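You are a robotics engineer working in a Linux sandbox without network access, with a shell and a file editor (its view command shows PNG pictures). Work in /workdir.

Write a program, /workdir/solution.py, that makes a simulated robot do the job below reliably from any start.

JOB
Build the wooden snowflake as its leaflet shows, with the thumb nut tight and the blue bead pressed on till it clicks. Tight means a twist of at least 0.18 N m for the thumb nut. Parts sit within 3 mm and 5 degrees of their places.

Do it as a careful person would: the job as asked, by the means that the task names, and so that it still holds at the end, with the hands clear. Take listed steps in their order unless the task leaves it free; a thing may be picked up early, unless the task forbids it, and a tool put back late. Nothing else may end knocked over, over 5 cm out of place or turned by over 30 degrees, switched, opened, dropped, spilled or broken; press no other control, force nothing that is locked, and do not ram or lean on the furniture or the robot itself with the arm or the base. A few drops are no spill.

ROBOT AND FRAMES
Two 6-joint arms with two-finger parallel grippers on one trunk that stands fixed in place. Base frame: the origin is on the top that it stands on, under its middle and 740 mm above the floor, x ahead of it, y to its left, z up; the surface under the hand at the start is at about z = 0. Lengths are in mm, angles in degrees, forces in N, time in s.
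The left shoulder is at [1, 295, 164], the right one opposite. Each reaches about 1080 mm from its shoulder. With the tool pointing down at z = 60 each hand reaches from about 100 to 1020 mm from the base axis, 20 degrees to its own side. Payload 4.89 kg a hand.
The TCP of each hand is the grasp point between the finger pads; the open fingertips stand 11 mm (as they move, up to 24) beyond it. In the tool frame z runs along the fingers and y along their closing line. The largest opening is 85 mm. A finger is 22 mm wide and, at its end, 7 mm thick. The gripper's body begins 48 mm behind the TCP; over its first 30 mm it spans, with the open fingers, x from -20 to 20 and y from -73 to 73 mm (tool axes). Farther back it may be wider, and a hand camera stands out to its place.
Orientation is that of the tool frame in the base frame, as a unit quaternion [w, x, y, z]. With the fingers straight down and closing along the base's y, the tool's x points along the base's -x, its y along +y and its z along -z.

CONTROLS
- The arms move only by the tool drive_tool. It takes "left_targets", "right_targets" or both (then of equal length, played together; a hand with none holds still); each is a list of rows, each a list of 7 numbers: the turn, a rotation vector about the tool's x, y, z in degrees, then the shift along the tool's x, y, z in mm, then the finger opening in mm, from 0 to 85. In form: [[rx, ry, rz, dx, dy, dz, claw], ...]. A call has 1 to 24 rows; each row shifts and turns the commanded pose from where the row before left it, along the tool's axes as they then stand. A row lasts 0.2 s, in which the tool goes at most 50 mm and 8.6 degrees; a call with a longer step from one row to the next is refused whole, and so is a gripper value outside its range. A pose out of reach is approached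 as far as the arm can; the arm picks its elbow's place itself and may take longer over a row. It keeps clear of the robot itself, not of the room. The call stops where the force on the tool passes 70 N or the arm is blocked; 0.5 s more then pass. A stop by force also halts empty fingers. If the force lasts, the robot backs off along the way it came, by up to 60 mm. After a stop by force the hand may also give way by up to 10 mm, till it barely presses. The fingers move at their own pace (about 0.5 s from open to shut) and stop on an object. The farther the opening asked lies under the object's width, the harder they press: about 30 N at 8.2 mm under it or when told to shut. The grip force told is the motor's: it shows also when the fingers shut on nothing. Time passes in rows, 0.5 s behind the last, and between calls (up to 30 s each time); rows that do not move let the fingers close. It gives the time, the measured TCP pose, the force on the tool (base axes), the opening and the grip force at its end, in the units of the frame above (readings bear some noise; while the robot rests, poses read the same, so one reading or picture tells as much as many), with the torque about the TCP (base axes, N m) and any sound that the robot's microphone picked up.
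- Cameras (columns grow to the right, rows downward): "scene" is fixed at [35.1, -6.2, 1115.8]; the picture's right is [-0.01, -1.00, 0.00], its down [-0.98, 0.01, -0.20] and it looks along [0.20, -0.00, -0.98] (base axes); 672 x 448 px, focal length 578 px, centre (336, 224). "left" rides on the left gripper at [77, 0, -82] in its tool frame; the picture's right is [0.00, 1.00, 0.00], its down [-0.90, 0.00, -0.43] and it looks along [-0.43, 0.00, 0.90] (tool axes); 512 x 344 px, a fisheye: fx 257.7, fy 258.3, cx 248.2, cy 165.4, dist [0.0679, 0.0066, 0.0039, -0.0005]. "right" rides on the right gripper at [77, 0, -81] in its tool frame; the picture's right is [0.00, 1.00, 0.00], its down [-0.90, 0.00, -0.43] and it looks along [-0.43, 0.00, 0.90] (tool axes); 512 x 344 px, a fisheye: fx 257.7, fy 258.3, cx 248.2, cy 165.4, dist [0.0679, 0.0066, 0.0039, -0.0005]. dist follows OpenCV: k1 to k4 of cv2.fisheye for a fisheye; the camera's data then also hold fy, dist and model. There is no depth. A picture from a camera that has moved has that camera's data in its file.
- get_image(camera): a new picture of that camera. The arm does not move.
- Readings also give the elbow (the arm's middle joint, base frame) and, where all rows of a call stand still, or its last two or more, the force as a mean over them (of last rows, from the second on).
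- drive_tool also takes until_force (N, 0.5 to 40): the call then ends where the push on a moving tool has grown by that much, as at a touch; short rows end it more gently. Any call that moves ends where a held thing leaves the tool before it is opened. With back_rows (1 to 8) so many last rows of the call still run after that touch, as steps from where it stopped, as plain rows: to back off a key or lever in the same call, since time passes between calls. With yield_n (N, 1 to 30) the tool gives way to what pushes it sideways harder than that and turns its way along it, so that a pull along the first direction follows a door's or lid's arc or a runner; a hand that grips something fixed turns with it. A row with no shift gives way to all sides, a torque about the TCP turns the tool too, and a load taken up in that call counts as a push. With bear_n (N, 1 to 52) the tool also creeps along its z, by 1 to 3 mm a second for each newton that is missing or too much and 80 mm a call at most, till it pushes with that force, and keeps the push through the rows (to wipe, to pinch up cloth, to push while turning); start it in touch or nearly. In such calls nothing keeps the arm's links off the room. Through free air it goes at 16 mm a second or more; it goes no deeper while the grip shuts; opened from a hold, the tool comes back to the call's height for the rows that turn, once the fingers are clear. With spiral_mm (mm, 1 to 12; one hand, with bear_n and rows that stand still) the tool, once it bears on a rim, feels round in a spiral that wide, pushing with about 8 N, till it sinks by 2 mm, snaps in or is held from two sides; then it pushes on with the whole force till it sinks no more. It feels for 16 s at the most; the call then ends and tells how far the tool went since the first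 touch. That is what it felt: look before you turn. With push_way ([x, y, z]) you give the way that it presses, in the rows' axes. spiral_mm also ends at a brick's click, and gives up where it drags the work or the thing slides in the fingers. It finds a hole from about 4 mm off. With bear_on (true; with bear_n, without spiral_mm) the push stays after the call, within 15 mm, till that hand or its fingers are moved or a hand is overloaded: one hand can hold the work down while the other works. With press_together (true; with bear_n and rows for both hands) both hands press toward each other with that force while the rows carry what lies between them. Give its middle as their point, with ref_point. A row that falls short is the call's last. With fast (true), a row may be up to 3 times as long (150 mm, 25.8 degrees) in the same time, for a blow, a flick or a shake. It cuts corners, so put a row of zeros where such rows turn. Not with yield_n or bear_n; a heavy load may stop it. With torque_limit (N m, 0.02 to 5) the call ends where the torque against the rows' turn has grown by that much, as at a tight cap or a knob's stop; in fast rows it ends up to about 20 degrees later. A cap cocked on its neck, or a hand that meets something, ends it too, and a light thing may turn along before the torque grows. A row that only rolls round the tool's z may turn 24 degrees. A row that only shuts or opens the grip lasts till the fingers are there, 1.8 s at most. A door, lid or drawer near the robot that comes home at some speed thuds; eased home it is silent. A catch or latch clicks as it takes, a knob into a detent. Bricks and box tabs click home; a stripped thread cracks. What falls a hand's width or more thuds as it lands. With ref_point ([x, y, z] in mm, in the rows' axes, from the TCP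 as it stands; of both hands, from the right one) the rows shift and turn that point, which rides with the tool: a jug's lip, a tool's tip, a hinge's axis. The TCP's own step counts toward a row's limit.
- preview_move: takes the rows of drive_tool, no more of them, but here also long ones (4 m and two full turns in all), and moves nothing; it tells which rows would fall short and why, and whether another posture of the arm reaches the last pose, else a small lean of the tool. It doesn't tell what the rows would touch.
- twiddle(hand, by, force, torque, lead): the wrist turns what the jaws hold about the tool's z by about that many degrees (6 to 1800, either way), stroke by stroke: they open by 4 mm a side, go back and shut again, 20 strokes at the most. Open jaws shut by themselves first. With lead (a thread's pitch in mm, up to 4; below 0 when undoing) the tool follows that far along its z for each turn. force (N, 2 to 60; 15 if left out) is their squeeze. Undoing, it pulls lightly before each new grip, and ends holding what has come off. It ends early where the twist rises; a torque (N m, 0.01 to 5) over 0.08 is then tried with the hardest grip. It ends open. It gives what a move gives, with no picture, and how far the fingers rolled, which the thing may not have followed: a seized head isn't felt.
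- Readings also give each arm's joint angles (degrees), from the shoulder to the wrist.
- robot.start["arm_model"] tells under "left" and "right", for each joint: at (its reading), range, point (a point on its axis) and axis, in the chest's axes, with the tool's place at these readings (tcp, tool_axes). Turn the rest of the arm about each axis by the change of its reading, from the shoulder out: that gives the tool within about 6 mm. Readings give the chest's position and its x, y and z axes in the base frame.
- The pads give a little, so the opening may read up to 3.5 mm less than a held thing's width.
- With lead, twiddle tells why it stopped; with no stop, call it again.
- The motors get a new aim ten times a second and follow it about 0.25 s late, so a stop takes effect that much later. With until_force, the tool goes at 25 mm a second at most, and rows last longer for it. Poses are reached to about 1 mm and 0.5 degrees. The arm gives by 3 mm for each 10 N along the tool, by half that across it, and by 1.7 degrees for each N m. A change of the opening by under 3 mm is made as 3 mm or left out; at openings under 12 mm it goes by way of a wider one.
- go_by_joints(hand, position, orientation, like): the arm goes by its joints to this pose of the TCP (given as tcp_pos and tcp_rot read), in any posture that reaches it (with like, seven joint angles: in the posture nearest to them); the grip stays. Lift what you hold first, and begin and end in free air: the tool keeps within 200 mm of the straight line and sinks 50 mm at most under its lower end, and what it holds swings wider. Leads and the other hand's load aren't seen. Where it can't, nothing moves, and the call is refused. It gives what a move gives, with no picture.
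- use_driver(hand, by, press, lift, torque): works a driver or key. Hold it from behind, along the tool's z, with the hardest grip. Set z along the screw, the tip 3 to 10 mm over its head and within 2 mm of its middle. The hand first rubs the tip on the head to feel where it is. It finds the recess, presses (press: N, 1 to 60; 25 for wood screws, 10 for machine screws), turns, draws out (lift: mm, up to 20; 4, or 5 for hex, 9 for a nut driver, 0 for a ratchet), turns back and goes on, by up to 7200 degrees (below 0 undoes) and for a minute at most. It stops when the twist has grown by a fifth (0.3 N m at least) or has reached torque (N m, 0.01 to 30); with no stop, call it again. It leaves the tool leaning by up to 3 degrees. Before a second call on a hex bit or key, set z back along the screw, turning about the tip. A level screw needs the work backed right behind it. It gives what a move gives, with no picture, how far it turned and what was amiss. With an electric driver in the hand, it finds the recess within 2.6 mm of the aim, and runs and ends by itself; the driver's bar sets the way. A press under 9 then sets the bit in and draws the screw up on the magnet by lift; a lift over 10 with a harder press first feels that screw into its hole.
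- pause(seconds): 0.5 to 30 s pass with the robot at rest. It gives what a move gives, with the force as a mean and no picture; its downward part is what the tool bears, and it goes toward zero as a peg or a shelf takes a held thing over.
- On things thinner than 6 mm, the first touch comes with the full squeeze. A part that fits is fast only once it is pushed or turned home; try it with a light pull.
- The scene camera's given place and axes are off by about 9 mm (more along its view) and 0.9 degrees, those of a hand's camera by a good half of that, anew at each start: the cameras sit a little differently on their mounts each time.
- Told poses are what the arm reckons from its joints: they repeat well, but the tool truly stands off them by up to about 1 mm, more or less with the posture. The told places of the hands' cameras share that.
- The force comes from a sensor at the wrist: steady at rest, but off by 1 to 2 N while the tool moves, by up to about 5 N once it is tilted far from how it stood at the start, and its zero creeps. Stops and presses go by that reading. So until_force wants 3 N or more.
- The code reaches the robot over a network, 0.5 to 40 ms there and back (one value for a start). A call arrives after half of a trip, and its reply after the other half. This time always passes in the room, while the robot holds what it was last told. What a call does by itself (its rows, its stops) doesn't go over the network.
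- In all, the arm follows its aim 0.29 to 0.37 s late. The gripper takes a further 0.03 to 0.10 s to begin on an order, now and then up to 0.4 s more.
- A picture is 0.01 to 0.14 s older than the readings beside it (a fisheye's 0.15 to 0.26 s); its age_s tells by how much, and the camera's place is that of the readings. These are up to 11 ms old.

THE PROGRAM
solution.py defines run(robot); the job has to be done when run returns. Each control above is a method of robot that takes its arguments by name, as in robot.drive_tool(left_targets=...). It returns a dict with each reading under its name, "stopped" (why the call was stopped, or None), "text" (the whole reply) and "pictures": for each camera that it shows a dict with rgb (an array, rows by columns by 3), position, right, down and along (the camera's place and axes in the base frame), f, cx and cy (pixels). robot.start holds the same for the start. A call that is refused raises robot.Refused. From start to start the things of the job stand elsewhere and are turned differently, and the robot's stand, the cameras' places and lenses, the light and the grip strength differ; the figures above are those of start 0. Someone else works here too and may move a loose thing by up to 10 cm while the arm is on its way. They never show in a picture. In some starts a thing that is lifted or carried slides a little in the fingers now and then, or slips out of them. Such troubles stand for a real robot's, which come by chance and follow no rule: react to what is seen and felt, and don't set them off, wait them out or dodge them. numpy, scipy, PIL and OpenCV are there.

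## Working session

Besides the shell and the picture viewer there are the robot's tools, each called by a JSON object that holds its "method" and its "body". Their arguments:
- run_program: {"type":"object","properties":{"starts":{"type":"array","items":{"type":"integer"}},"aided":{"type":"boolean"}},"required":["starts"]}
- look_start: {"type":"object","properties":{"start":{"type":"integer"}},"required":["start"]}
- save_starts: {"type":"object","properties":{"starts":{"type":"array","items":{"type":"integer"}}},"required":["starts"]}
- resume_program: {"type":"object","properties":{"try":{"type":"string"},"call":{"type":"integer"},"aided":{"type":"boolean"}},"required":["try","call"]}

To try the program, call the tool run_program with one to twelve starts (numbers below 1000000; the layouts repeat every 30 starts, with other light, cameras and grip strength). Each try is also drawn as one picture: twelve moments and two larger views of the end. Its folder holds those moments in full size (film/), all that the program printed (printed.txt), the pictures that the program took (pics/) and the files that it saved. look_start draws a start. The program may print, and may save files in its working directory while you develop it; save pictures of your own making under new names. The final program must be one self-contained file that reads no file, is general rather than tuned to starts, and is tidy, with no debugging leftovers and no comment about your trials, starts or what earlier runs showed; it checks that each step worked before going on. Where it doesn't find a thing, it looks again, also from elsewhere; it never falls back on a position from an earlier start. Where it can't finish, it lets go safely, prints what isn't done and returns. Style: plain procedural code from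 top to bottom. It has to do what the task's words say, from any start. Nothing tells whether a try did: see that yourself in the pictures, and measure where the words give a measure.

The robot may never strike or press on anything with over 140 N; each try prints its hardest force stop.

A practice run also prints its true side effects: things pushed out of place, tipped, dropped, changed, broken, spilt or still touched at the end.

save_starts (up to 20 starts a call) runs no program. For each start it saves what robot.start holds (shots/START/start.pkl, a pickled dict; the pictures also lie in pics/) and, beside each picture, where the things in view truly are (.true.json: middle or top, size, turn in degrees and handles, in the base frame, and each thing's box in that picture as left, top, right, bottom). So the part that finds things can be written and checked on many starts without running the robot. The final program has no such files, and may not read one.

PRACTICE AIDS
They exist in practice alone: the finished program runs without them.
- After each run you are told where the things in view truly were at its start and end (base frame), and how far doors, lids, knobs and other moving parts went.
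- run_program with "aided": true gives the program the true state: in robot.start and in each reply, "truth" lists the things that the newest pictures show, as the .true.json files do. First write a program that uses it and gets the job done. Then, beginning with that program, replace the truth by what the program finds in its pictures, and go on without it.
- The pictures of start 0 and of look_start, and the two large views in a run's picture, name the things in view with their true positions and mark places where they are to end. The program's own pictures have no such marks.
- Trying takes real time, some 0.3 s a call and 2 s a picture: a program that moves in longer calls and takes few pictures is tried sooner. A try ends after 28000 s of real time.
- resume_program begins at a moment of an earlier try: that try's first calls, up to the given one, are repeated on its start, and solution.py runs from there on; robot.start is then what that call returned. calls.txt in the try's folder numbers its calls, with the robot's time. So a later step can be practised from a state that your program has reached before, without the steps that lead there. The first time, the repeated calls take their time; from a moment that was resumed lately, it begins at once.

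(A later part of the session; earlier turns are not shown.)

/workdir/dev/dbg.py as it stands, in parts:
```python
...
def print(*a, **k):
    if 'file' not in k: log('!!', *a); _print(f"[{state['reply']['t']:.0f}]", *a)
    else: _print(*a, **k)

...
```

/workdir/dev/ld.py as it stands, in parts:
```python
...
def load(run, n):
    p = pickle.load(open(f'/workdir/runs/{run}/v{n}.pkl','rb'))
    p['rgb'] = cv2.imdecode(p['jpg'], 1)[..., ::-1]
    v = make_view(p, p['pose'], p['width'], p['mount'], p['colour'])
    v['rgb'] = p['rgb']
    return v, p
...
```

View /workdir/runs/054_start124/film.png

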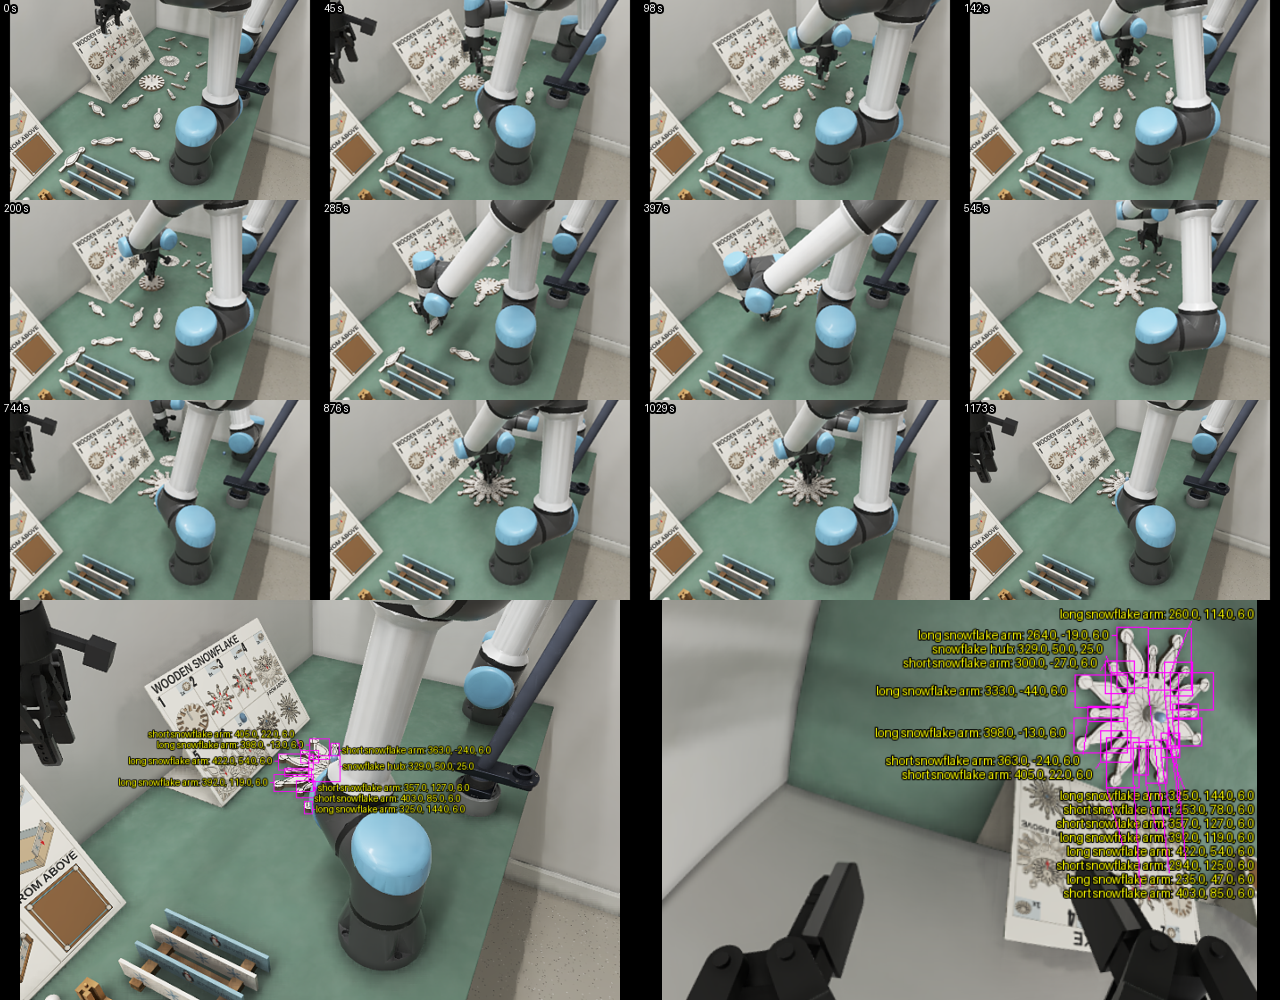

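{"method": "run_program", "body": {"starts": [131,132,133,134,135,136,137,138,139,140,141,142], "aided": false}}

```text
start 131: the program ran to its end; ended at 1137 s after 741 calls; force stops 0; side effects: none; picture: runs/055_start131/film.png
truly, at the start (base frame, mm): snowflake hub middle [250.0, -90.0, 25.0], turned -43.0 degrees; long snowflake arm middle [311.0, 62.0, 6.0], turned -152.0 degrees; short snowflake arm middle [376.0, -363.0, 6.0], turned -137.0 degrees; long snowflake arm middle [212.0, 212.0, 6.0], turned 14.0 degrees; short snowflake arm middle [259.0, -535.0, 6.0], turned -28.0 degrees; long snowflake arm middle [177.0, 322.0, 6.0], turned 165.0 degrees; short snowflake arm middle [436.0, -489.0, 6.0], turned 163.0 degrees; long snowflake arm middle [455.0, 93.0, 6.0], turned 144.0 degrees; short snowflake arm middle [245.0, -292.0, 6.0], turned -165.0 degrees; long snowflake arm middle [429.0, -60.0, 6.0], turned 171.0 degrees; short snowflake arm middle [433.0, -592.0, 6.0], turned 62.0 degrees; long snowflake arm middle [438.0, 187.0, 6.0], turned -9.0 degrees; short snowflake arm middle [592.0, -390.0, 6.0], turned 67.0 degrees; long snowflake arm middle [505.0, 266.0, 6.0], turned 11.0 degrees; short snowflake arm middle [297.0, -228.0, 6.0], turned -12.0 degrees; long snowflake arm middle [633.0, 351.0, 6.0], turned 162.0 degrees
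truly, at the end (base frame, mm): snowflake hub middle [258.0, -90.0, 25.0], turned -46.0 degrees; long snowflake arm middle [165.0, -89.0, 6.0], turned 178.0 degrees; short snowflake arm middle [287.0, -166.0, 6.0], turned -69.0 degrees; long snowflake arm middle [325.0, -25.0, 6.0], turned 45.0 degrees; short snowflake arm middle [183.0, -57.0, 6.0], turned 156.0 degrees; long snowflake arm middle [323.0, -158.0, 6.0], turned -46.0 degrees; short snowflake arm middle [226.0, -165.0, 6.0], turned -114.0 degrees; long snowflake arm middle [260.0, 4.0, 6.0], turned 90.0 degrees; short snowflake arm middle [228.0, -14.0, 6.0], turned 113.0 degrees; long snowflake arm middle [193.0, -23.0, 6.0], turned 134.0 degrees; short snowflake arm middle [182.0, -120.0, 6.0], turned -159.0 degrees; long snowflake arm middle [256.0, -185.0, 6.0], turned -91.0 degrees; short snowflake arm middle [334.0, -60.0, 6.0], turned 23.0 degrees; long snowflake arm middle [191.0, -156.0, 6.0], turned -136.0 degrees; short snowflake arm middle [332.0, -123.0, 6.0], turned -24.0 degrees; long snowflake arm middle [352.0, -92.0, 6.0], turned 0.0 degrees
The snowflake is built.

start 132: the program ran to its end; ended at 1095 s after 701 calls; force stops 0; side effects: none; picture: runs/055_start132/film.png
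truly, at the start (base frame, mm): snowflake hub middle [249.0, -87.0, 25.0], turned -89.0 degrees; long snowflake arm middle [307.0, 93.0, 6.0], turned -64.0 degrees; short snowflake arm middle [481.0, -382.0, 6.0], turned -2.0 degrees; long snowflake arm middle [279.0, 197.0, 6.0], turned -1.0 degrees; short snowflake arm middle [355.0, -544.0, 6.0], turned 63.0 degrees; long snowflake arm middle [109.0, 208.0, 6.0], turned -43.0 degrees; short snowflake arm middle [136.0, -261.0, 6.0], turned -45.0 degrees; long snowflake arm middle [131.0, 4.0, 6.0], turned 108.0 degrees; short snowflake arm middle [347.0, -246.0, 6.0], turned 132.0 degrees; long snowflake arm middle [462.0, 24.0, 6.0], turned 100.0 degrees; short snowflake arm middle [678.0, -392.0, 6.0], turned -103.0 degrees; long snowflake arm middle [583.0, 197.0, 6.0], turned -34.0 degrees; short snowflake arm middle [525.0, -543.0, 6.0], turned 93.0 degrees; long snowflake arm middle [414.0, 167.0, 6.0], turned -116.0 degrees; short snowflake arm middle [152.0, -522.0, 6.0], turned 158.0 degrees; long snowflake arm middle [403.0, 324.0, 6.0], turned 44.0 degrees
truly, at the end (base frame, mm): snowflake hub middle [253.0, -49.0, 25.0], turned -93.0 degrees; long snowflake arm middle [316.0, -118.0, 6.0], turned -46.0 degrees; short snowflake arm middle [217.0, -123.0, 6.0], turned -114.0 degrees; long snowflake arm middle [183.0, -112.0, 6.0], turned -137.0 degrees; short snowflake arm middle [178.0, -14.0, 6.0], turned 156.0 degrees; long snowflake arm middle [158.0, -44.0, 6.0], turned 178.0 degrees; short snowflake arm middle [330.0, -21.0, 6.0], turned 21.0 degrees; long snowflake arm middle [189.0, 21.0, 6.0], turned 133.0 degrees; short snowflake arm middle [176.0, -76.0, 6.0], turned -159.0 degrees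; long snowflake arm middle [257.0, 45.0, 6.0], turned 88.0 degrees; short snowflake arm middle [327.0, -84.0, 6.0], turned -24.0 degrees; long snowflake arm middle [347.0, -53.0, 6.0], turned -2.0 degrees; short snowflake arm middle [287.0, 26.0, 6.0], turned 67.0 degrees; long snowflake arm middle [248.0, -142.0, 6.0], turned -92.0 degrees; short snowflake arm middle [280.0, -125.0, 6.0], turned -69.0 degrees; long snowflake arm middle [323.0, 15.0, 6.0], turned 43.0 degrees
The snowflake is built.

start 133: the program ran to its end; ended at 1109 s after 696 calls; force stops 0; side effects: none; picture: runs/055_start133/film.png
truly, at the start (base frame, mm): snowflake hub middle [463.0, -185.0, 25.0], turned -6.0 degrees; long snowflake arm middle [89.0, -148.0, 6.0], turned -71.0 degrees; short snowflake arm middle [336.0, -300.0, 6.0], turned 2.0 degrees; long snowflake arm middle [418.0, -70.0, 6.0], turned -175.0 degrees; short snowflake arm middle [192.0, -302.0, 6.0], turned -180.0 degrees; long snowflake arm middle [246.0, 158.0, 6.0], turned 8.0 degrees; short snowflake arm middle [613.0, -506.0, 6.0], turned 156.0 degrees; long snowflake arm middle [187.0, 238.0, 6.0], turned -9.0 degrees; short snowflake arm middle [399.0, -612.0, 6.0], turned -166.0 degrees; long snowflake arm middle [395.0, 196.0, 6.0], turned -77.0 degrees; short snowflake arm middle [425.0, -398.0, 6.0], turned 164.0 degrees; long snowflake arm middle [359.0, 40.0, 6.0], turned -124.0 degrees; short snowflake arm middle [283.0, -648.0, 6.0], turned 13.0 degrees; long snowflake arm middle [503.0, 123.0, 6.0], turned -152.0 degrees; short snowflake arm middle [193.0, -528.0, 6.0], turned 110.0 degrees; long snowflake arm middle [503.0, 258.0, 6.0], turned -89.0 degrees
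truly, at the end (base frame, mm): snowflake hub middle [376.0, -125.0, 25.0], turned -9.0 degrees; long snowflake arm middle [320.0, -49.0, 6.0], turned 127.0 degrees; short snowflake arm middle [456.0, -106.0, 6.0], turned 15.0 degrees; long snowflake arm middle [469.0, -140.0, 6.0], turned -8.0 degrees; short snowflake arm middle [418.0, -55.0, 6.0], turned 60.0 degrees; long snowflake arm middle [452.0, -69.0, 6.0], turned 37.0 degrees; short snowflake arm middle [356.0, -45.0, 6.0], turned 105.0 degrees; long snowflake arm middle [390.0, -32.0, 6.0], turned 82.0 degrees; short snowflake arm middle [395.0, -205.0, 6.0], turned -75.0 degrees; long snowflake arm middle [431.0, -201.0, 6.0], turned -53.0 degrees; short snowflake arm middle [333.0, -196.0, 6.0], turned -120.0 degrees; long snowflake arm middle [299.0, -181.0, 6.0], turned -143.0 degrees; short snowflake arm middle [305.0, -82.0, 6.0], turned 150.0 degrees; long snowflake arm middle [282.0, -111.0, 6.0], turned 172.0 degrees; short snowflake arm middle [446.0, -168.0, 6.0], turned -30.0 degrees; long snowflake arm middle [361.0, -219.0, 6.0], turned -98.0 degrees
The snowflake is built.

start 134: the program ran to its end; ended at 1182 s after 763 calls; force stops 0; side effects: none; picture: runs/055_start134/film.png
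truly, at the start (base frame, mm): snowflake hub middle [362.0, 25.0, 25.0], turned -91.0 degrees; long snowflake arm middle [523.0, 447.0, 6.0], turned 165.0 degrees; short snowflake arm middle [217.0, -186.0, 6.0], turned -14.0 degrees; long snowflake arm middle [180.0, 15.0, 6.0], turned -176.0 degrees; short snowflake arm middle [384.0, -249.0, 6.0], turned 0.0 degrees; long snowflake arm middle [99.0, 270.0, 6.0], turned 146.0 degrees; short snowflake arm middle [492.0, -301.0, 6.0], turned 90.0 degrees; long snowflake arm middle [297.0, 383.0, 6.0], turned 170.0 degrees; short snowflake arm middle [368.0, -326.0, 6.0], turned 171.0 degrees; long snowflake arm middle [560.0, 319.0, 6.0], turned -178.0 degrees; short snowflake arm middle [361.0, -433.0, 6.0], turned 78.0 degrees; long snowflake arm middle [479.0, 47.0, 6.0], turned -86.0 degrees; short snowflake arm middle [626.0, -439.0, 6.0], turned 86.0 degrees; long snowflake arm middle [358.0, 197.0, 6.0], turned 139.0 degrees; short snowflake arm middle [141.0, -70.0, 6.0], turned -10.0 degrees; long snowflake arm middle [477.0, 217.0, 6.0], turned 81.0 degrees
truly, at the end (base frame, mm): snowflake hub middle [364.0, 23.0, 25.0], turned -94.0 degrees; long snowflake arm middle [457.0, 17.0, 6.0], turned -3.0 degrees; short snowflake arm middle [291.0, 60.0, 6.0], turned 153.0 degrees; long snowflake arm middle [370.0, 117.0, 6.0], turned 88.0 degrees; short snowflake arm middle [437.0, -13.0, 6.0], turned -25.0 degrees; long snowflake arm middle [425.0, -47.0, 6.0], turned -49.0 degrees; short snowflake arm middle [338.0, 102.0, 6.0], turned 110.0 degrees; long snowflake arm middle [358.0, -71.0, 6.0], turned -94.0 degrees; short snowflake arm middle [327.0, -51.0, 6.0], turned -117.0 degrees; long snowflake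 arm middle [271.0, 30.0, 6.0], turned 176.0 degrees; short snowflake arm middle [390.0, -54.0, 6.0], turned -71.0 degrees; long snowflake arm middle [292.0, -39.0, 6.0], turned -139.0 degrees; short snowflake arm middle [286.0, -3.0, 6.0], turned -162.0 degrees; long snowflake arm middle [302.0, 95.0, 6.0], turned 132.0 degrees; short snowflake arm middle [400.0, 97.0, 6.0], turned 66.0 degrees; long snowflake arm middle [435.0, 86.0, 6.0], turned 42.0 degrees
fit_arm: the part slipped out
fit_arm: the arm did not drop into its pocket
thread_on: the cover has shifted in the fingers
The snowflake is built.

start 135: the program ran to its end; ended at 1108 s after 724 calls; force stops 0; side effects: none; picture: runs/055_start135/film.png
truly, at the start (base frame, mm): snowflake hub middle [362.0, 52.0, 25.0], turned 4.0 degrees; long snowflake arm middle [109.0, 3.0, 6.0], turned 92.0 degrees; short snowflake arm middle [330.0, -354.0, 6.0], turned 17.0 degrees; long snowflake arm middle [253.0, 148.0, 6.0], turned -91.0 degrees; short snowflake arm middle [230.0, -20.0, 6.0], turned -177.0 degrees; long snowflake arm middle [256.0, 278.0, 6.0], turned -1.0 degrees; short snowflake arm middle [179.0, -142.0, 6.0], turned 166.0 degrees; long snowflake arm middle [284.0, 444.0, 6.0], turned -32.0 degrees; short snowflake arm middle [482.0, -148.0, 6.0], turned -180.0 degrees; long snowflake arm middle [464.0, 178.0, 6.0], turned 179.0 degrees; short snowflake arm middle [401.0, -96.0, 6.0], turned 77.0 degrees; long snowflake arm middle [452.0, 282.0, 6.0], turned 24.0 degrees; short snowflake arm middle [539.0, -423.0, 6.0], turned 165.0 degrees; long snowflake arm middle [438.0, 361.0, 6.0], turned 0.0 degrees; short snowflake arm middle [98.0, -213.0, 6.0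], turned 2.0 degrees; long snowflake arm middle [519.0, 448.0, 6.0], turned -148.0 degrees
truly, at the end (base frame, mm): snowflake hub middle [363.0, 51.0, 25.0], turned 0.0 degrees; long snowflake arm middle [296.0, 116.0, 6.0], turned 136.0 degrees; short snowflake arm middle [440.0, 20.0, 6.0], turned -20.0 degrees; long snowflake arm middle [297.0, -17.0, 6.0], turned -134.0 degrees; short snowflake arm middle [330.0, 127.0, 6.0], turned 114.0 degrees; long snowflake arm middle [430.0, -15.0, 6.0], turned -43.0 degrees; short snowflake arm middle [287.0, 81.0, 6.0], turned 159.0 degrees; long snowflake arm middle [364.0, -43.0, 6.0], turned -89.0 degrees; short snowflake arm middle [288.0, 19.0, 6.0], turned -156.0 degrees; long snowflake arm middle [269.0, 50.0, 6.0], turned -179.0 degrees; short snowflake arm middle [393.0, 127.0, 6.0], turned 68.0 degrees; long snowflake arm middle [429.0, 118.0, 6.0], turned 45.0 degrees; short snowflake arm middle [395.0, -24.0, 6.0], turned -65.0 degrees; long snowflake arm middle [458.0, 52.0, 6.0], turned 2.0 degrees; short snowflake arm middle [333.0, -25.0, 6.0], turned -110.0 degrees; long snowflake arm middle [362.0, 145.0, 6.0], turned 90.0 degrees
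fit_arm: the fingers missed the long part
The snowflake is built.

start 136: the program ran to its end; ended at 1208 s after 771 calls; force stops 0; side effects: none; picture: runs/055_start136/film.png
truly, at the start (base frame, mm): snowflake hub middle [343.0, -27.0, 25.0], turned -150.0 degrees; long snowflake arm middle [129.0, 94.0, 6.0], turned -137.0 degrees; short snowflake arm middle [190.0, -21.0, 6.0], turned 66.0 degrees; long snowflake arm middle [278.0, 156.0, 6.0], turned -83.0 degrees; short snowflake arm middle [484.0, -14.0, 6.0], turned 93.0 degrees; long snowflake arm middle [219.0, 293.0, 6.0], turned -156.0 degrees; short snowflake arm middle [370.0, -250.0, 6.0], turned -165.0 degrees; long snowflake arm middle [214.0, 434.0, 6.0], turned -170.0 degrees; short snowflake arm middle [477.0, -126.0, 6.0], turned -112.0 degrees; long snowflake arm middle [374.0, 162.0, 6.0], turned 134.0 degrees; short snowflake arm middle [121.0, -107.0, 6.0], turned -117.0 degrees; long snowflake arm middle [608.0, 374.0, 6.0], turned -112.0 degrees; short snowflake arm middle [314.0, -379.0, 6.0], turned 54.0 degrees; long snowflake arm middle [474.0, 187.0, 6.0], turned -78.0 degrees; short snowflake arm middle [519.0, -458.0, 6.0], turned 135.0 degrees; long snowflake arm middle [517.0, 380.0, 6.0], turned -97.0 degrees
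truly, at the end (base frame, mm): snowflake hub middle [346.0, -27.0, 25.0], turned -155.0 degrees; long snowflake arm middle [256.0, 4.0, 6.0], turned 162.0 degrees; short snowflake arm middle [284.0, 27.0, 6.0], turned 140.0 degrees; long snowflake arm middle [261.0, -68.0, 6.0], turned -153.0 degrees; short snowflake arm middle [341.0, 55.0, 6.0], turned 95.0 degrees; long snowflake arm middle [430.0, 14.0, 6.0], turned 27.0 degrees; short snowflake arm middle [263.0, -32.0, 6.0], turned -175.0 degrees; long snowflake arm middle [376.0, 62.0, 6.0], turned 72.0 degrees; short snowflake arm middle [291.0, -88.0, 6.0], turned -130.0 degrees; long snowflake arm middle [304.0, 58.0, 6.0], turned 117.0 degrees; short snowflake arm middle [350.0, -108.0, 6.0], turned -85.0 degrees; long snowflake arm middle [434.0, -58.0, 6.0], turned -18.0 degrees; short snowflake arm middle [427.0, -22.0, 6.0], turned 5.0 degrees; long snowflake arm middle [387.0, -111.0, 6.0], turned -63.0 degrees; short snowflake arm middle [406.0, -81.0, 6.0], turned -40.0 degrees; long snowflake arm middle [315.0, -116.0, 6.0], turned -108.0 degrees
fit_arm: the short part slipped out
fit_arm: the part slipped out
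fit_arm: the part slipped out
fit_arm: the part slipped out
fit_arm: the short part is not where it was
thread_on: the nut has shifted in the fingers
The snowflake is built.

start 137: the program ran to its end; ended at 1063 s after 671 calls; force stops 0; side effects: none; picture: runs/055_start137/film.png
truly, at the start (base frame, mm): snowflake hub middle [374.0, -259.0, 25.0], turned 89.0 degrees; long snowflake arm middle [363.0, -14.0, 6.0], turned -159.0 degrees; short snowflake arm middle [196.0, -301.0, 6.0], turned -4.0 degrees; long snowflake arm middle [389.0, 81.0, 6.0], turned 4.0 degrees; short snowflake arm middle [226.0, -400.0, 6.0], turned 106.0 degrees; long snowflake arm middle [209.0, 150.0, 6.0], turned 29.0 degrees; short snowflake arm middle [322.0, -595.0, 6.0], turned 20.0 degrees; long snowflake arm middle [161.0, 245.0, 6.0], turned -17.0 degrees; short snowflake arm middle [290.0, -493.0, 6.0], turned 95.0 degrees; long snowflake arm middle [248.0, -109.0, 6.0], turned 94.0 degrees; short snowflake arm middle [579.0, -484.0, 6.0], turned -78.0 degrees; long snowflake arm middle [462.0, -53.0, 6.0], turned -89.0 degrees; short snowflake arm middle [282.0, -227.0, 6.0], turned -89.0 degrees; long snowflake arm middle [557.0, 79.0, 6.0], turned 17.0 degrees; short snowflake arm middle [522.0, -476.0, 6.0], turned -102.0 degrees; long snowflake arm middle [654.0, 171.0, 6.0], turned -162.0 degrees
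truly, at the end (base frame, mm): snowflake hub middle [252.0, -74.0, 25.0], turned 86.0 degrees; long snowflake arm middle [181.0, -136.0, 6.0], turned -138.0 degrees; short snowflake arm middle [225.0, 4.0, 6.0], turned 111.0 degrees; long snowflake arm middle [345.0, -79.0, 6.0], turned -2.0 degrees; short snowflake arm middle [328.0, -47.0, 6.0], turned 21.0 degrees; long snowflake arm middle [257.0, 20.0, 6.0], turned 88.0 degrees; short snowflake arm middle [174.0, -101.0, 6.0], turned -159.0 degrees; long snowflake arm middle [314.0, -145.0, 6.0], turned -48.0 degrees; short snowflake arm middle [177.0, -38.0, 6.0], turned 156.0 degrees; long snowflake arm middle [322.0, -12.0, 6.0], turned 42.0 degrees; short snowflake arm middle [278.0, -151.0, 6.0], turned -70.0 degrees; long snowflake arm middle [246.0, -168.0, 6.0], turned -93.0 degrees; short snowflake arm middle [325.0, -110.0, 6.0], turned -25.0 degrees; long snowflake arm middle [157.0, -68.0, 6.0], turned 178.0 degrees; short snowflake arm middle [215.0, -148.0, 6.0], turned -115.0 degrees; long snowflake arm middle [188.0, -3.0, 6.0], turned 132.0 degrees
fit_arm: the arm did not drop into its pocket
The snowflake is built.

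start 138: the program ran to its end; ended at 1140 s after 704 calls; force stops 0; side effects: none; picture: runs/055_start138/film.png
truly, at the start (base frame, mm): snowflake hub middle [258.0, -16.0, 25.0], turned 84.0 degrees; long snowflake arm middle [479.0, 156.0, 6.0], turned -121.0 degrees; short snowflake arm middle [291.0, -134.0, 6.0], turned -15.0 degrees; long snowflake arm middle [332.0, 255.0, 6.0], turned 4.0 degrees; short snowflake arm middle [452.0, 56.0, 6.0], turned -160.0 degrees; long snowflake arm middle [209.0, 149.0, 6.0], turned -68.0 degrees; short snowflake arm middle [529.0, -415.0, 6.0], turned -141.0 degrees; long snowflake arm middle [207.0, 367.0, 6.0], turned -178.0 degrees; short snowflake arm middle [415.0, -368.0, 6.0], turned 31.0 degrees; long snowflake arm middle [363.0, 359.0, 6.0], turned 48.0 degrees; short snowflake arm middle [478.0, -43.0, 6.0], turned -162.0 degrees; long snowflake arm middle [331.0, 150.0, 6.0], turned -9.0 degrees; short snowflake arm middle [653.0, -205.0, 6.0], turned -60.0 degrees; long snowflake arm middle [614.0, 364.0, 6.0], turned -175.0 degrees; short snowflake arm middle [212.0, -394.0, 6.0], turned -56.0 degrees; long snowflake arm middle [511.0, 462.0, 6.0], turned -121.0 degrees
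truly, at the end (base frame, mm): snowflake hub middle [260.0, -18.0, 25.0], turned 81.0 degrees; long snowflake arm middle [184.0, -72.0, 6.0], turned -144.0 degrees; short snowflake arm middle [340.0, 2.0, 6.0], turned 15.0 degrees; long snowflake arm middle [354.0, -32.0, 6.0], turned -8.0 degrees; short snowflake arm middle [180.0, -37.0, 6.0], turned -166.0 degrees; long snowflake arm middle [167.0, -2.0, 6.0], turned 171.0 degrees; short snowflake arm middle [279.0, -97.0, 6.0], turned -75.0 degrees; long snowflake arm middle [316.0, -93.0, 6.0], turned -53.0 degrees; short snowflake arm middle [303.0, 52.0, 6.0], turned 60.0 degrees; long snowflake arm middle [336.0, 38.0, 6.0], turned 37.0 degrees; short snowflake arm middle [191.0, 25.0, 6.0], turned 149.0 degrees; long snowflake arm middle [204.0, 58.0, 6.0], turned 127.0 degrees; short snowflake arm middle [217.0, -87.0, 6.0], turned -121.0 degrees; long snowflake arm middle [275.0, 75.0, 6.0], turned 82.0 degrees; short snowflake arm middle [330.0, -60.0, 6.0], turned -30.0 degrees; long snowflake arm middle [245.0, -110.0, 6.0], turned -99.0 degrees
The snowflake is built.

start 139: the program ran to its end; ended at 1051 s after 663 calls; force stops 0; side effects: none; picture: runs/055_start139/film.png
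truly, at the start (base frame, mm): snowflake hub middle [372.0, -85.0, 25.0], turned -87.0 degrees; long snowflake arm middle [216.0, 120.0, 6.0], turned -168.0 degrees; short snowflake arm middle [312.0, -220.0, 6.0], turned -27.0 degrees; long snowflake arm middle [407.0, 71.0, 6.0], turned -1.0 degrees; short snowflake arm middle [314.0, -339.0, 6.0], turned 72.0 degrees; long snowflake arm middle [576.0, 332.0, 6.0], turned -56.0 degrees; short snowflake arm middle [387.0, -431.0, 6.0], turned -174.0 degrees; long snowflake arm middle [215.0, 184.0, 6.0], turned 0.0 degrees; short snowflake arm middle [227.0, -406.0, 6.0], turned 114.0 degrees; long snowflake arm middle [425.0, 195.0, 6.0], turned -27.0 degrees; short snowflake arm middle [168.0, -234.0, 6.0], turned 128.0 degrees; long snowflake arm middle [261.0, 3.0, 6.0], turned 84.0 degrees; short snowflake arm middle [128.0, -95.0, 6.0], turned -38.0 degrees; long snowflake arm middle [102.0, 209.0, 6.0], turned 81.0 degrees; short snowflake arm middle [618.0, -381.0, 6.0], turned -167.0 degrees; long snowflake arm middle [211.0, 312.0, 6.0], turned 176.0 degrees
truly, at the end (base frame, mm): snowflake hub middle [372.0, -85.0, 25.0], turned -92.0 degrees; long snowflake arm middle [279.0, -83.0, 6.0], turned -180.0 degrees; short snowflake arm middle [296.0, -114.0, 6.0], turned -157.0 degrees; long snowflake arm middle [370.0, -178.0, 6.0], turned -91.0 degrees; short snowflake arm middle [343.0, -8.0, 6.0], turned 113.0 degrees; long snowflake arm middle [304.0, -149.0, 6.0], turned -136.0 degrees; short snowflake arm middle [339.0, -160.0, 6.0], turned -112.0 degrees; long snowflake arm middle [441.0, -19.0, 6.0], turned 44.0 degrees; short snowflake arm middle [450.0, -55.0, 6.0], turned 23.0 degrees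; long snowflake arm middle [466.0, -87.0, 6.0], turned -1.0 degrees; short snowflake arm middle [406.0, -9.0, 6.0], turned 68.0 degrees; long snowflake arm middle [437.0, -152.0, 6.0], turned -46.0 degrees; short snowflake arm middle [402.0, -160.0, 6.0], turned -67.0 degrees; long snowflake arm middle [307.0, -16.0, 6.0], turned 134.0 degrees; short snowflake arm middle [448.0, -118.0, 6.0], turned -22.0 degrees; long snowflake arm middle [375.0, 10.0, 6.0], turned 89.0 degrees
The snowflake is built.

start 140: the program ran to its end; ended at 1188 s after 759 calls; force stops 0; side effects: none; picture: runs/055_start140/film.png
truly, at the start (base frame, mm): snowflake hub middle [435.0, 122.0, 25.0], turned 148.0 degrees; long snowflake arm middle [476.0, 372.0, 6.0], turned -163.0 degrees; short snowflake arm middle [232.0, 25.0, 6.0], turned -79.0 degrees; long snowflake arm middle [181.0, 245.0, 6.0], turned -173.0 degrees; short snowflake arm middle [160.0, -75.0, 6.0], turned 11.0 degrees; long snowflake arm middle [235.0, 439.0, 6.0], turned -4.0 degrees; short snowflake arm middle [340.0, -109.0, 6.0], turned -162.0 degrees; long snowflake arm middle [275.0, 505.0, 6.0], turned 11.0 degrees; short snowflake arm middle [421.0, -367.0, 6.0], turned -83.0 degrees; long snowflake arm middle [362.0, 304.0, 6.0], turned -94.0 degrees; short snowflake arm middle [463.0, -41.0, 6.0], turned 36.0 degrees; long snowflake arm middle [221.0, 139.0, 6.0], turned -26.0 degrees; short snowflake arm middle [387.0, -210.0, 6.0], turned -106.0 degrees; long snowflake arm middle [187.0, 345.0, 6.0], turned 166.0 degrees; short snowflake arm middle [257.0, -432.0, 6.0], turned -27.0 degrees; long snowflake arm middle [536.0, 470.0, 6.0], turned -33.0 degrees
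truly, at the end (base frame, mm): snowflake hub middle [381.0, 149.0, 25.0], turned 145.0 degrees; long snowflake arm middle [288.0, 131.0, 6.0], turned -168.0 degrees; short snowflake arm middle [364.0, 68.0, 6.0], turned -101.0 degrees; long snowflake arm middle [398.0, 56.0, 6.0], turned -79.0 degrees; short snowflake arm middle [461.0, 132.0, 6.0], turned -10.0 degrees; long snowflake arm middle [363.0, 242.0, 6.0], turned 102.0 degrees; short snowflake arm middle [301.0, 166.0, 6.0], turned 170.0 degrees; long snowflake arm middle [434.0, 227.0, 6.0], turned 57.0 degrees; short snowflake arm middle [449.0, 194.0, 6.0], turned 35.0 degrees; long snowflake arm middle [328.0, 71.0, 6.0], turned -124.0 degrees; short snowflake arm middle [336.0, 218.0, 6.0], turned 125.0 degrees; long snowflake arm middle [473.0, 166.0, 6.0], turned 12.0 degrees; short snowflake arm middle [425.0, 81.0, 6.0], turned -56.0 degrees; long snowflake arm middle [302.0, 203.0, 6.0], turned 146.0 degrees; short snowflake arm middle [398.0, 229.0, 6.0], turned 80.0 degrees; long snowflake arm middle [458.0, 96.0, 6.0], turned -34.0 degrees
The snowflake is built.

start 141: the program ran to its end; ended at 1090 s after 689 calls; force stops 0; side effects: none; picture: runs/055_start141/film.png
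truly, at the start (base frame, mm): snowflake hub middle [310.0, 121.0, 25.0], turned 82.0 degrees; long snowflake arm middle [564.0, 336.0, 6.0], turned 85.0 degrees; short snowflake arm middle [391.0, -361.0, 6.0], turned 37.0 degrees; long snowflake arm middle [121.0, 146.0, 6.0], turned 136.0 degrees; short snowflake arm middle [137.0, 35.0, 6.0], turned -76.0 degrees; long snowflake arm middle [455.0, 365.0, 6.0], turned -17.0 degrees; short snowflake arm middle [320.0, -285.0, 6.0], turned 85.0 degrees; long snowflake arm middle [249.0, 449.0, 6.0], turned -3.0 degrees; short snowflake arm middle [236.0, -23.0, 6.0], turned -7.0 degrees; long snowflake arm middle [437.0, 123.0, 6.0], turned 75.0 degrees; short snowflake arm middle [437.0, -18.0, 6.0], turned 140.0 degrees; long snowflake arm middle [377.0, 262.0, 6.0], turned -159.0 degrees; short snowflake arm middle [374.0, -520.0, 6.0], turned 144.0 degrees; long snowflake arm middle [205.0, 300.0, 6.0], turned 153.0 degrees; short snowflake arm middle [243.0, -135.0, 6.0], turned -174.0 degrees; long snowflake arm middle [408.0, 438.0, 6.0], turned -178.0 degrees
truly, at the end (base frame, mm): snowflake hub middle [328.0, 49.0, 25.0], turned 79.0 degrees; long snowflake arm middle [310.0, -43.0, 6.0], turned -100.0 degrees; short snowflake arm middle [409.0, 66.0, 6.0], turned 14.0 degrees; long snowflake arm middle [275.0, 127.0, 6.0], turned 125.0 degrees; short snowflake arm middle [396.0, 5.0, 6.0], turned -31.0 degrees; long snowflake arm middle [406.0, 102.0, 6.0], turned 35.0 degrees; short snowflake arm middle [259.0, 94.0, 6.0], turned 148.0 degrees; long snowflake arm middle [250.0, -4.0, 6.0], turned -145.0 degrees; short snowflake arm middle [345.0, -31.0, 6.0], turned -77.0 degrees; long snowflake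 arm middle [420.0, 32.0, 6.0], turned -10.0 degrees; short snowflake arm middle [283.0, -19.0, 6.0], turned -122.0 degrees; long snowflake arm middle [234.0, 67.0, 6.0], turned 170.0 degrees; short snowflake arm middle [311.0, 129.0, 6.0], turned 104.0 degrees; long snowflake arm middle [381.0, -28.0, 6.0], turned -55.0 degrees; short snowflake arm middle [247.0, 32.0, 6.0], turned -167.0 degrees; long snowflake arm middle [345.0, 142.0, 6.0], turned 80.0 degrees
thread_on: the nut part is not where it was
The snowflake is built.

start 142: the program ran to its end; ended at 1096 s after 716 calls; force stops 0; side effects: none; picture: runs/055_start142/film.png
truly, at the start (base frame, mm): snowflake hub middle [349.0, -66.0, 25.0], turned -145.0 degrees; long snowflake arm middle [502.0, 74.0, 6.0], turned 97.0 degrees; short snowflake arm middle [270.0, -199.0, 6.0], turned 31.0 degrees; long snowflake arm middle [227.0, 106.0, 6.0], turned -150.0 degrees; short snowflake arm middle [625.0, -382.0, 6.0], turned -125.0 degrees; long snowflake arm middle [396.0, 280.0, 6.0], turned 21.0 degrees; short snowflake arm middle [175.0, -425.0, 6.0], turned 110.0 degrees; long snowflake arm middle [322.0, 425.0, 6.0], turned -2.0 degrees; short snowflake arm middle [99.0, -256.0, 6.0], turned 30.0 degrees; long snowflake arm middle [387.0, 152.0, 6.0], turned 175.0 degrees; short snowflake arm middle [174.0, -27.0, 6.0], turned 63.0 degrees; long snowflake arm middle [582.0, 309.0, 6.0], turned -170.0 degrees; short snowflake arm middle [89.0, -89.0, 6.0], turned -106.0 degrees; long snowflake arm middle [443.0, 362.0, 6.0], turned -1.0 degrees; short snowflake arm middle [299.0, -360.0, 6.0], turned -176.0 degrees; long snowflake arm middle [108.0, 248.0, 6.0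], turned 48.0 degrees
truly, at the end (base frame, mm): snowflake hub middle [349.0, -67.0, 25.0], turned -149.0 degrees; long snowflake arm middle [399.0, -146.0, 6.0], turned -57.0 degrees; short snowflake arm middle [336.0, 14.0, 6.0], turned 100.0 degrees; long snowflake arm middle [257.0, -45.0, 6.0], turned 167.0 degrees; short snowflake arm middle [362.0, -147.0, 6.0], turned -79.0 degrees; long snowflake arm middle [269.0, -116.0, 6.0], turned -147.0 degrees; short snowflake arm middle [282.0, -19.0, 6.0], turned 146.0 degrees; long snowflake arm middle [440.0, -88.0, 6.0], turned -12.0 degrees; short snowflake arm middle [431.0, -53.0, 6.0], turned 11.0 degrees; long snowflake arm middle [328.0, -158.0, 6.0], turned -102.0 degrees; short snowflake arm middle [397.0, 0.0, 6.0], turned 55.0 degrees; long snowflake arm middle [300.0, 13.0, 6.0], turned 122.0 degrees; short snowflake arm middle [302.0, -133.0, 6.0], turned -124.0 degrees; long snowflake arm middle [429.0, -17.0, 6.0], turned 32.0 degrees; short snowflake arm middle [268.0, -80.0, 6.0], turned -169.0 degrees; long snowflake arm middle [371.0, 25.0, 6.0], turned 77.0 degrees
fit_arm: the part slipped out
fit_arm: no short part can be reached
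fit_arm: the short part slipped out
The snowflake is built.
```

```bash
cd /workdir && cmp solution.py runs/055_start131/solution.py && echo "solution.py is the tested file"; ls runs/055_start131 runs/055_start131/film; ls runs/055_start131/pics | tail -4; for s in $(seq 131 142); do echo "== $s: clicks $(grep -c -i 'click' runs/055_start$s/calls.txt)"; cat runs/055_start$s/printed.txt | head -10; done; tail -5 runs/055_start131/calls.txt | cut -c1-300
cat > dev/chk055.py <<'EOF'
import numpy as np
E = {
131:((258,-90,-46),[(165,-89,178),(325,-25,45),(323,-158,-46),(260,4,90),(193,-23,134),(256,-185,-91),(191,-156,-136),(352,-92,0)],[(287,-166,-69),(183,-57,156),(226,-165,-114),(228,-14,113),(182,-120,-159),(334,-60,23),(332,-123,-24)]),
132:((253,-49,-93),[(316,-118,-46),(183,-112,-137),(158,-44,178),(189,21,133),(257,45,88),(347,-53,-2),(248,-142,-92),(323,15,43)],[(217,-123,-114),(178,-14,156),(330,-21,21),(176,-76,-159),(327,-84,-24),(287,26,67),(280,-125,-69)]),
133:((376,-125,-9),[(320,-49,127),(469,-140,-8),(452,-69,37),(390,-32,82),(431,-201,-53),(299,-181,-143),(282,-111,172),(361,-219,-98)],[(456,-106,15),(418,-55,60),(356,-45,105),(395,-205,-75),(333,-196,-120),(305,-82,150),(446,-168,-30)]),
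134:((364,23,-94),[(457,17,-3),(370,117,88),(425,-47,-49),(358,-71,-94),(271,30,176),(292,-39,-139),(302,95,132),(435,86,42)],[(291,60,153),(437,-13,-25),(338,102,110),(327,-51,-117),(390,-54,-71),(286,-3,-162),(400,97,66)]),
135:((363,51,0),[(296,116,136),(297,-17,-134),(430,-15,-43),(364,-43,-89),(269,50,-179),(429,118,45),(458,52,2),(362,145,90)],[(440,20,-20),(330,127,114),(287,81,159),(288,19,-156),(393,127,68),(395,-24,-65),(333,-25,-110)]),
136:((346,-27,-155),[(256,4,162),(261,-68,-153),(430,14,27),(376,62,72),(304,58,117),(434,-58,-18),(387,-111,-63),(315,-116,-108)],[(284,27,140),(341,55,95),(263,-32,-175),(291,-88,-130),(350,-108,-85),(427,-22,5),(406,-81,-40)]),
137:((252,-74,86),[(181,-136,-138),(345,-79,-2),(257,20,88),(314,-145,-48),(322,-12,42),(246,-168,-93),(157,-68,178),(188,-3,132)],[(225,4,111),(328,-47,21),(174,-101,-159),(177,-38,156),(278,-151,-70),(325,-110,-25),(215,-148,-115)]),
138:((260,-18,81),[(184,-72,-144),(354,-32,-8),(167,-2,171),(316,-93,-53),(336,38,37),(204,58,127),(275,75,82),(245,-110,-99)],[(340,2,15),(180,-37,-166),(279,-97,-75),(303,52,60),(191,25,149),(217,-87,-121),(330,-60,-30)]),
139:((372,-85,-92),[(279,-83,-180),(370,-178,-91),(304,-149,-136),(441,-19,44),(466,-87,-1),(437,-152,-46),(307,-16,134),(375,10,89)],[(296,-114,-157),(343,-8,113),(339,-160,-112),(450,-55,23),(406,-9,68),(402,-160,-67),(448,-118,-22)]),
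140:((381,149,145),[(288,131,-168),(398,56,-79),(363,242,102),(434,227,57),(328,71,-124),(473,166,12),(302,203,146),(458,96,-34)],[(364,68,-101),(461,132,-10),(301,166,170),(449,194,35),(336,218,125),(425,81,-56),(398,229,80)]),
141:((328,49,79),[(310,-43,-100),(275,127,125),(406,102,35),(250,-4,-145),(420,32,-10),(234,67,170),(381,-28,-55),(345,142,80)],[(409,66,14),(396,5,-31),(259,94,148),(345,-31,-77),(283,-19,-122),(311,129,104),(247,32,-167)]),
142:((349,-67,-149),[(399,-146,-57),(257,-45,167),(269,-116,-147),(440,-88,-12),(328,-158,-102),(300,13,122),(429,-17,32),(371,25,77)],[(336,14,100),(362,-147,-79),(282,-19,146),(431,-53,11),(397,0,55),(302,-133,-124),(268,-80,-169)]),
}
for s,(h,L,S) in E.items():
    d,a,ks=[],[],set()
    for arms,r,off in ((L,93.7,0),(S,81.4,22.5)):
        for x,y,t in arms:
            k=round((t-h[2]-off)/45); yaw=h[2]+off+45*k; ks.add((off,k%8))
            d.append(np.hypot(x-h[0]-r*np.cos(np.radians(yaw)),y-h[1]-r*np.sin(np.radians(yaw)))); a.append(abs(t-yaw))
    print(s,"pockets",len(ks),"worst mm %.1f"%max(d),"worst deg %.1f"%max(a))
EOF
python dev/chk055.py
```

```text
solution.py is the tested file
runs/055_start131:
calls.txt
film
film.png
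pics
printed.txt
solution.py

runs/055_start131/film:
00_0s.png
01_41s.png
02_99s.png
03_142s.png
04_206s.png
05_287s.png
06_358s.png
07_495s.png
08_683s.png
09_856s.png
10_1001s.png
11_1137s.png
792_right.json
792_right.png
795_right.json
795_right.png
== 131: clicks 0
The snowflake is built.
== 132: clicks 0
The snowflake is built.
== 133: clicks 0
The snowflake is built.
== 134: clicks 0
fit_arm: the part slipped out
fit_arm: the arm did not drop into its pocket
thread_on: the cover has shifted in the fingers
The snowflake is built.
== 135: clicks 0
fit_arm: the fingers missed the long part
The snowflake is built.
== 136: clicks 0
fit_arm: the short part slipped out
fit_arm: the part slipped out
fit_arm: the part slipped out
fit_arm: the part slipped out
fit_arm: the short part is not where it was
thread_on: the nut has shifted in the fingers
The snowflake is built.
== 137: clicks 0
fit_arm: the arm did not drop into its pocket
The snowflake is built.
== 138: clicks 0
The snowflake is built.
== 139: clicks 0
The snowflake is built.
== 140: clicks 0
The snowflake is built.
== 141: clicks 0
thread_on: the nut part is not where it was
The snowflake is built.
== 142: clicks 0
fit_arm: the part slipped out
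fit_arm: no short part can be reached
fit_arm: the short part slipped out
The snowflake is built.
737 1128.7 s get_image
738 1130.9 s drive_tool
739 1131.9 s pause
740 1132.0 s get_image
741 1137.1 s drive_tool
131 pockets 15 worst mm 1.4 worst deg 1.5
132 pockets 15 worst mm 1.9 worst deg 2.5
133 pockets 15 worst mm 1.7 worst deg 1.5
134 pockets 15 worst mm 1.8 worst deg 2.5
135 pockets 15 worst mm 2.0 worst deg 2.5
136 pockets 15 worst mm 2.4 worst deg 2.5
137 pockets 15 worst mm 2.5 worst deg 2.5
138 pockets 15 worst mm 1.6 worst deg 1.5
139 pockets 15 worst mm 2.3 worst deg 2.5
140 pockets 15 worst mm 2.3 worst deg 2.5
141 pockets 15 worst mm 2.0 worst deg 2.5
142 pockets 15 worst mm 2.5 worst deg 2.5
```

View /workdir/runs/055_start136/film.png

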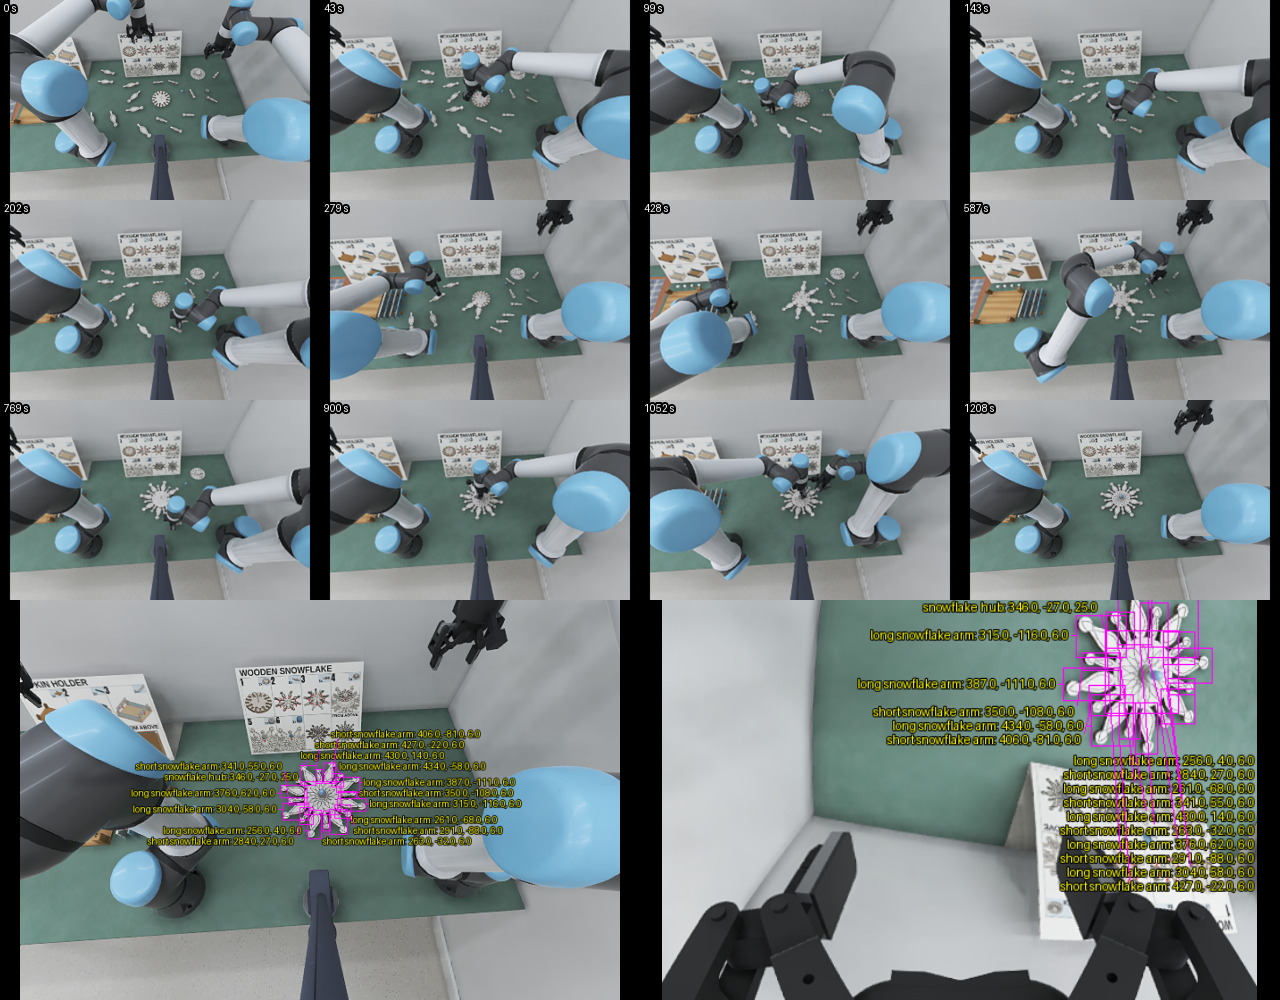

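```bash
cd /workdir && cat > dev/end055.py <<'EOF'
import glob, json, os, re, cv2, numpy as np
H={131:(258,-90),132:(253,-49),133:(376,-125),134:(364,23),135:(363,51),136:(346,-27),137:(252,-74),138:(260,-18),139:(372,-85),140:(381,149),141:(328,49),142:(349,-67)}
tiles=[];zoom=[]
for s,h in H.items():
    fs=sorted(glob.glob(f"runs/055_start{s}/pics/*.png"),key=lambda f:int(os.path.basename(f).split("_")[0]))
    f=[f for f in fs if "scene" not in f][-1]
    j=json.load(open(f[:-3]+"json")); im=cv2.imread(f)
    A=np.array([j["right"],j["down"],j["along"]]).T
    def pr(p):
        l=(np.array(p)-j["position"])@A; r=np.hypot(*l[:2]); a=np.arctan2(r,l[2]); b=a*np.polyval([*j["dist"][::-1],1],a*a)
        return np.array([j["cx"],j["cy"]])+j["f"]*l[:2]*b/r
    c=pr([*h,12])
    t=cv2.getRectSubPix(im,(310,310),tuple(map(float,c))); t=cv2.resize(t,(380,380),interpolation=cv2.INTER_CUBIC)
    cv2.putText(t,str(s),(5,20),0,0.7,(0,255,255),2); tiles.append(t)
    z=cv2.getRectSubPix(im,(90,90),tuple(map(float,pr([*h,30])))); z=cv2.resize(z,(300,300),interpolation=cv2.INTER_CUBIC)
    cv2.putText(z,str(s),(5,20),0,0.7,(0,0,255),2); zoom.append(z)
for n,T in (("end055",tiles),("end055_zoom",zoom)):
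    cv2.imwrite(f"pics/{n}.png",np.vstack([np.hstack(T[i:i+4]) for i in (0,4,8)]))
EOF
python dev/end055.py
```

```text
(no output)
```

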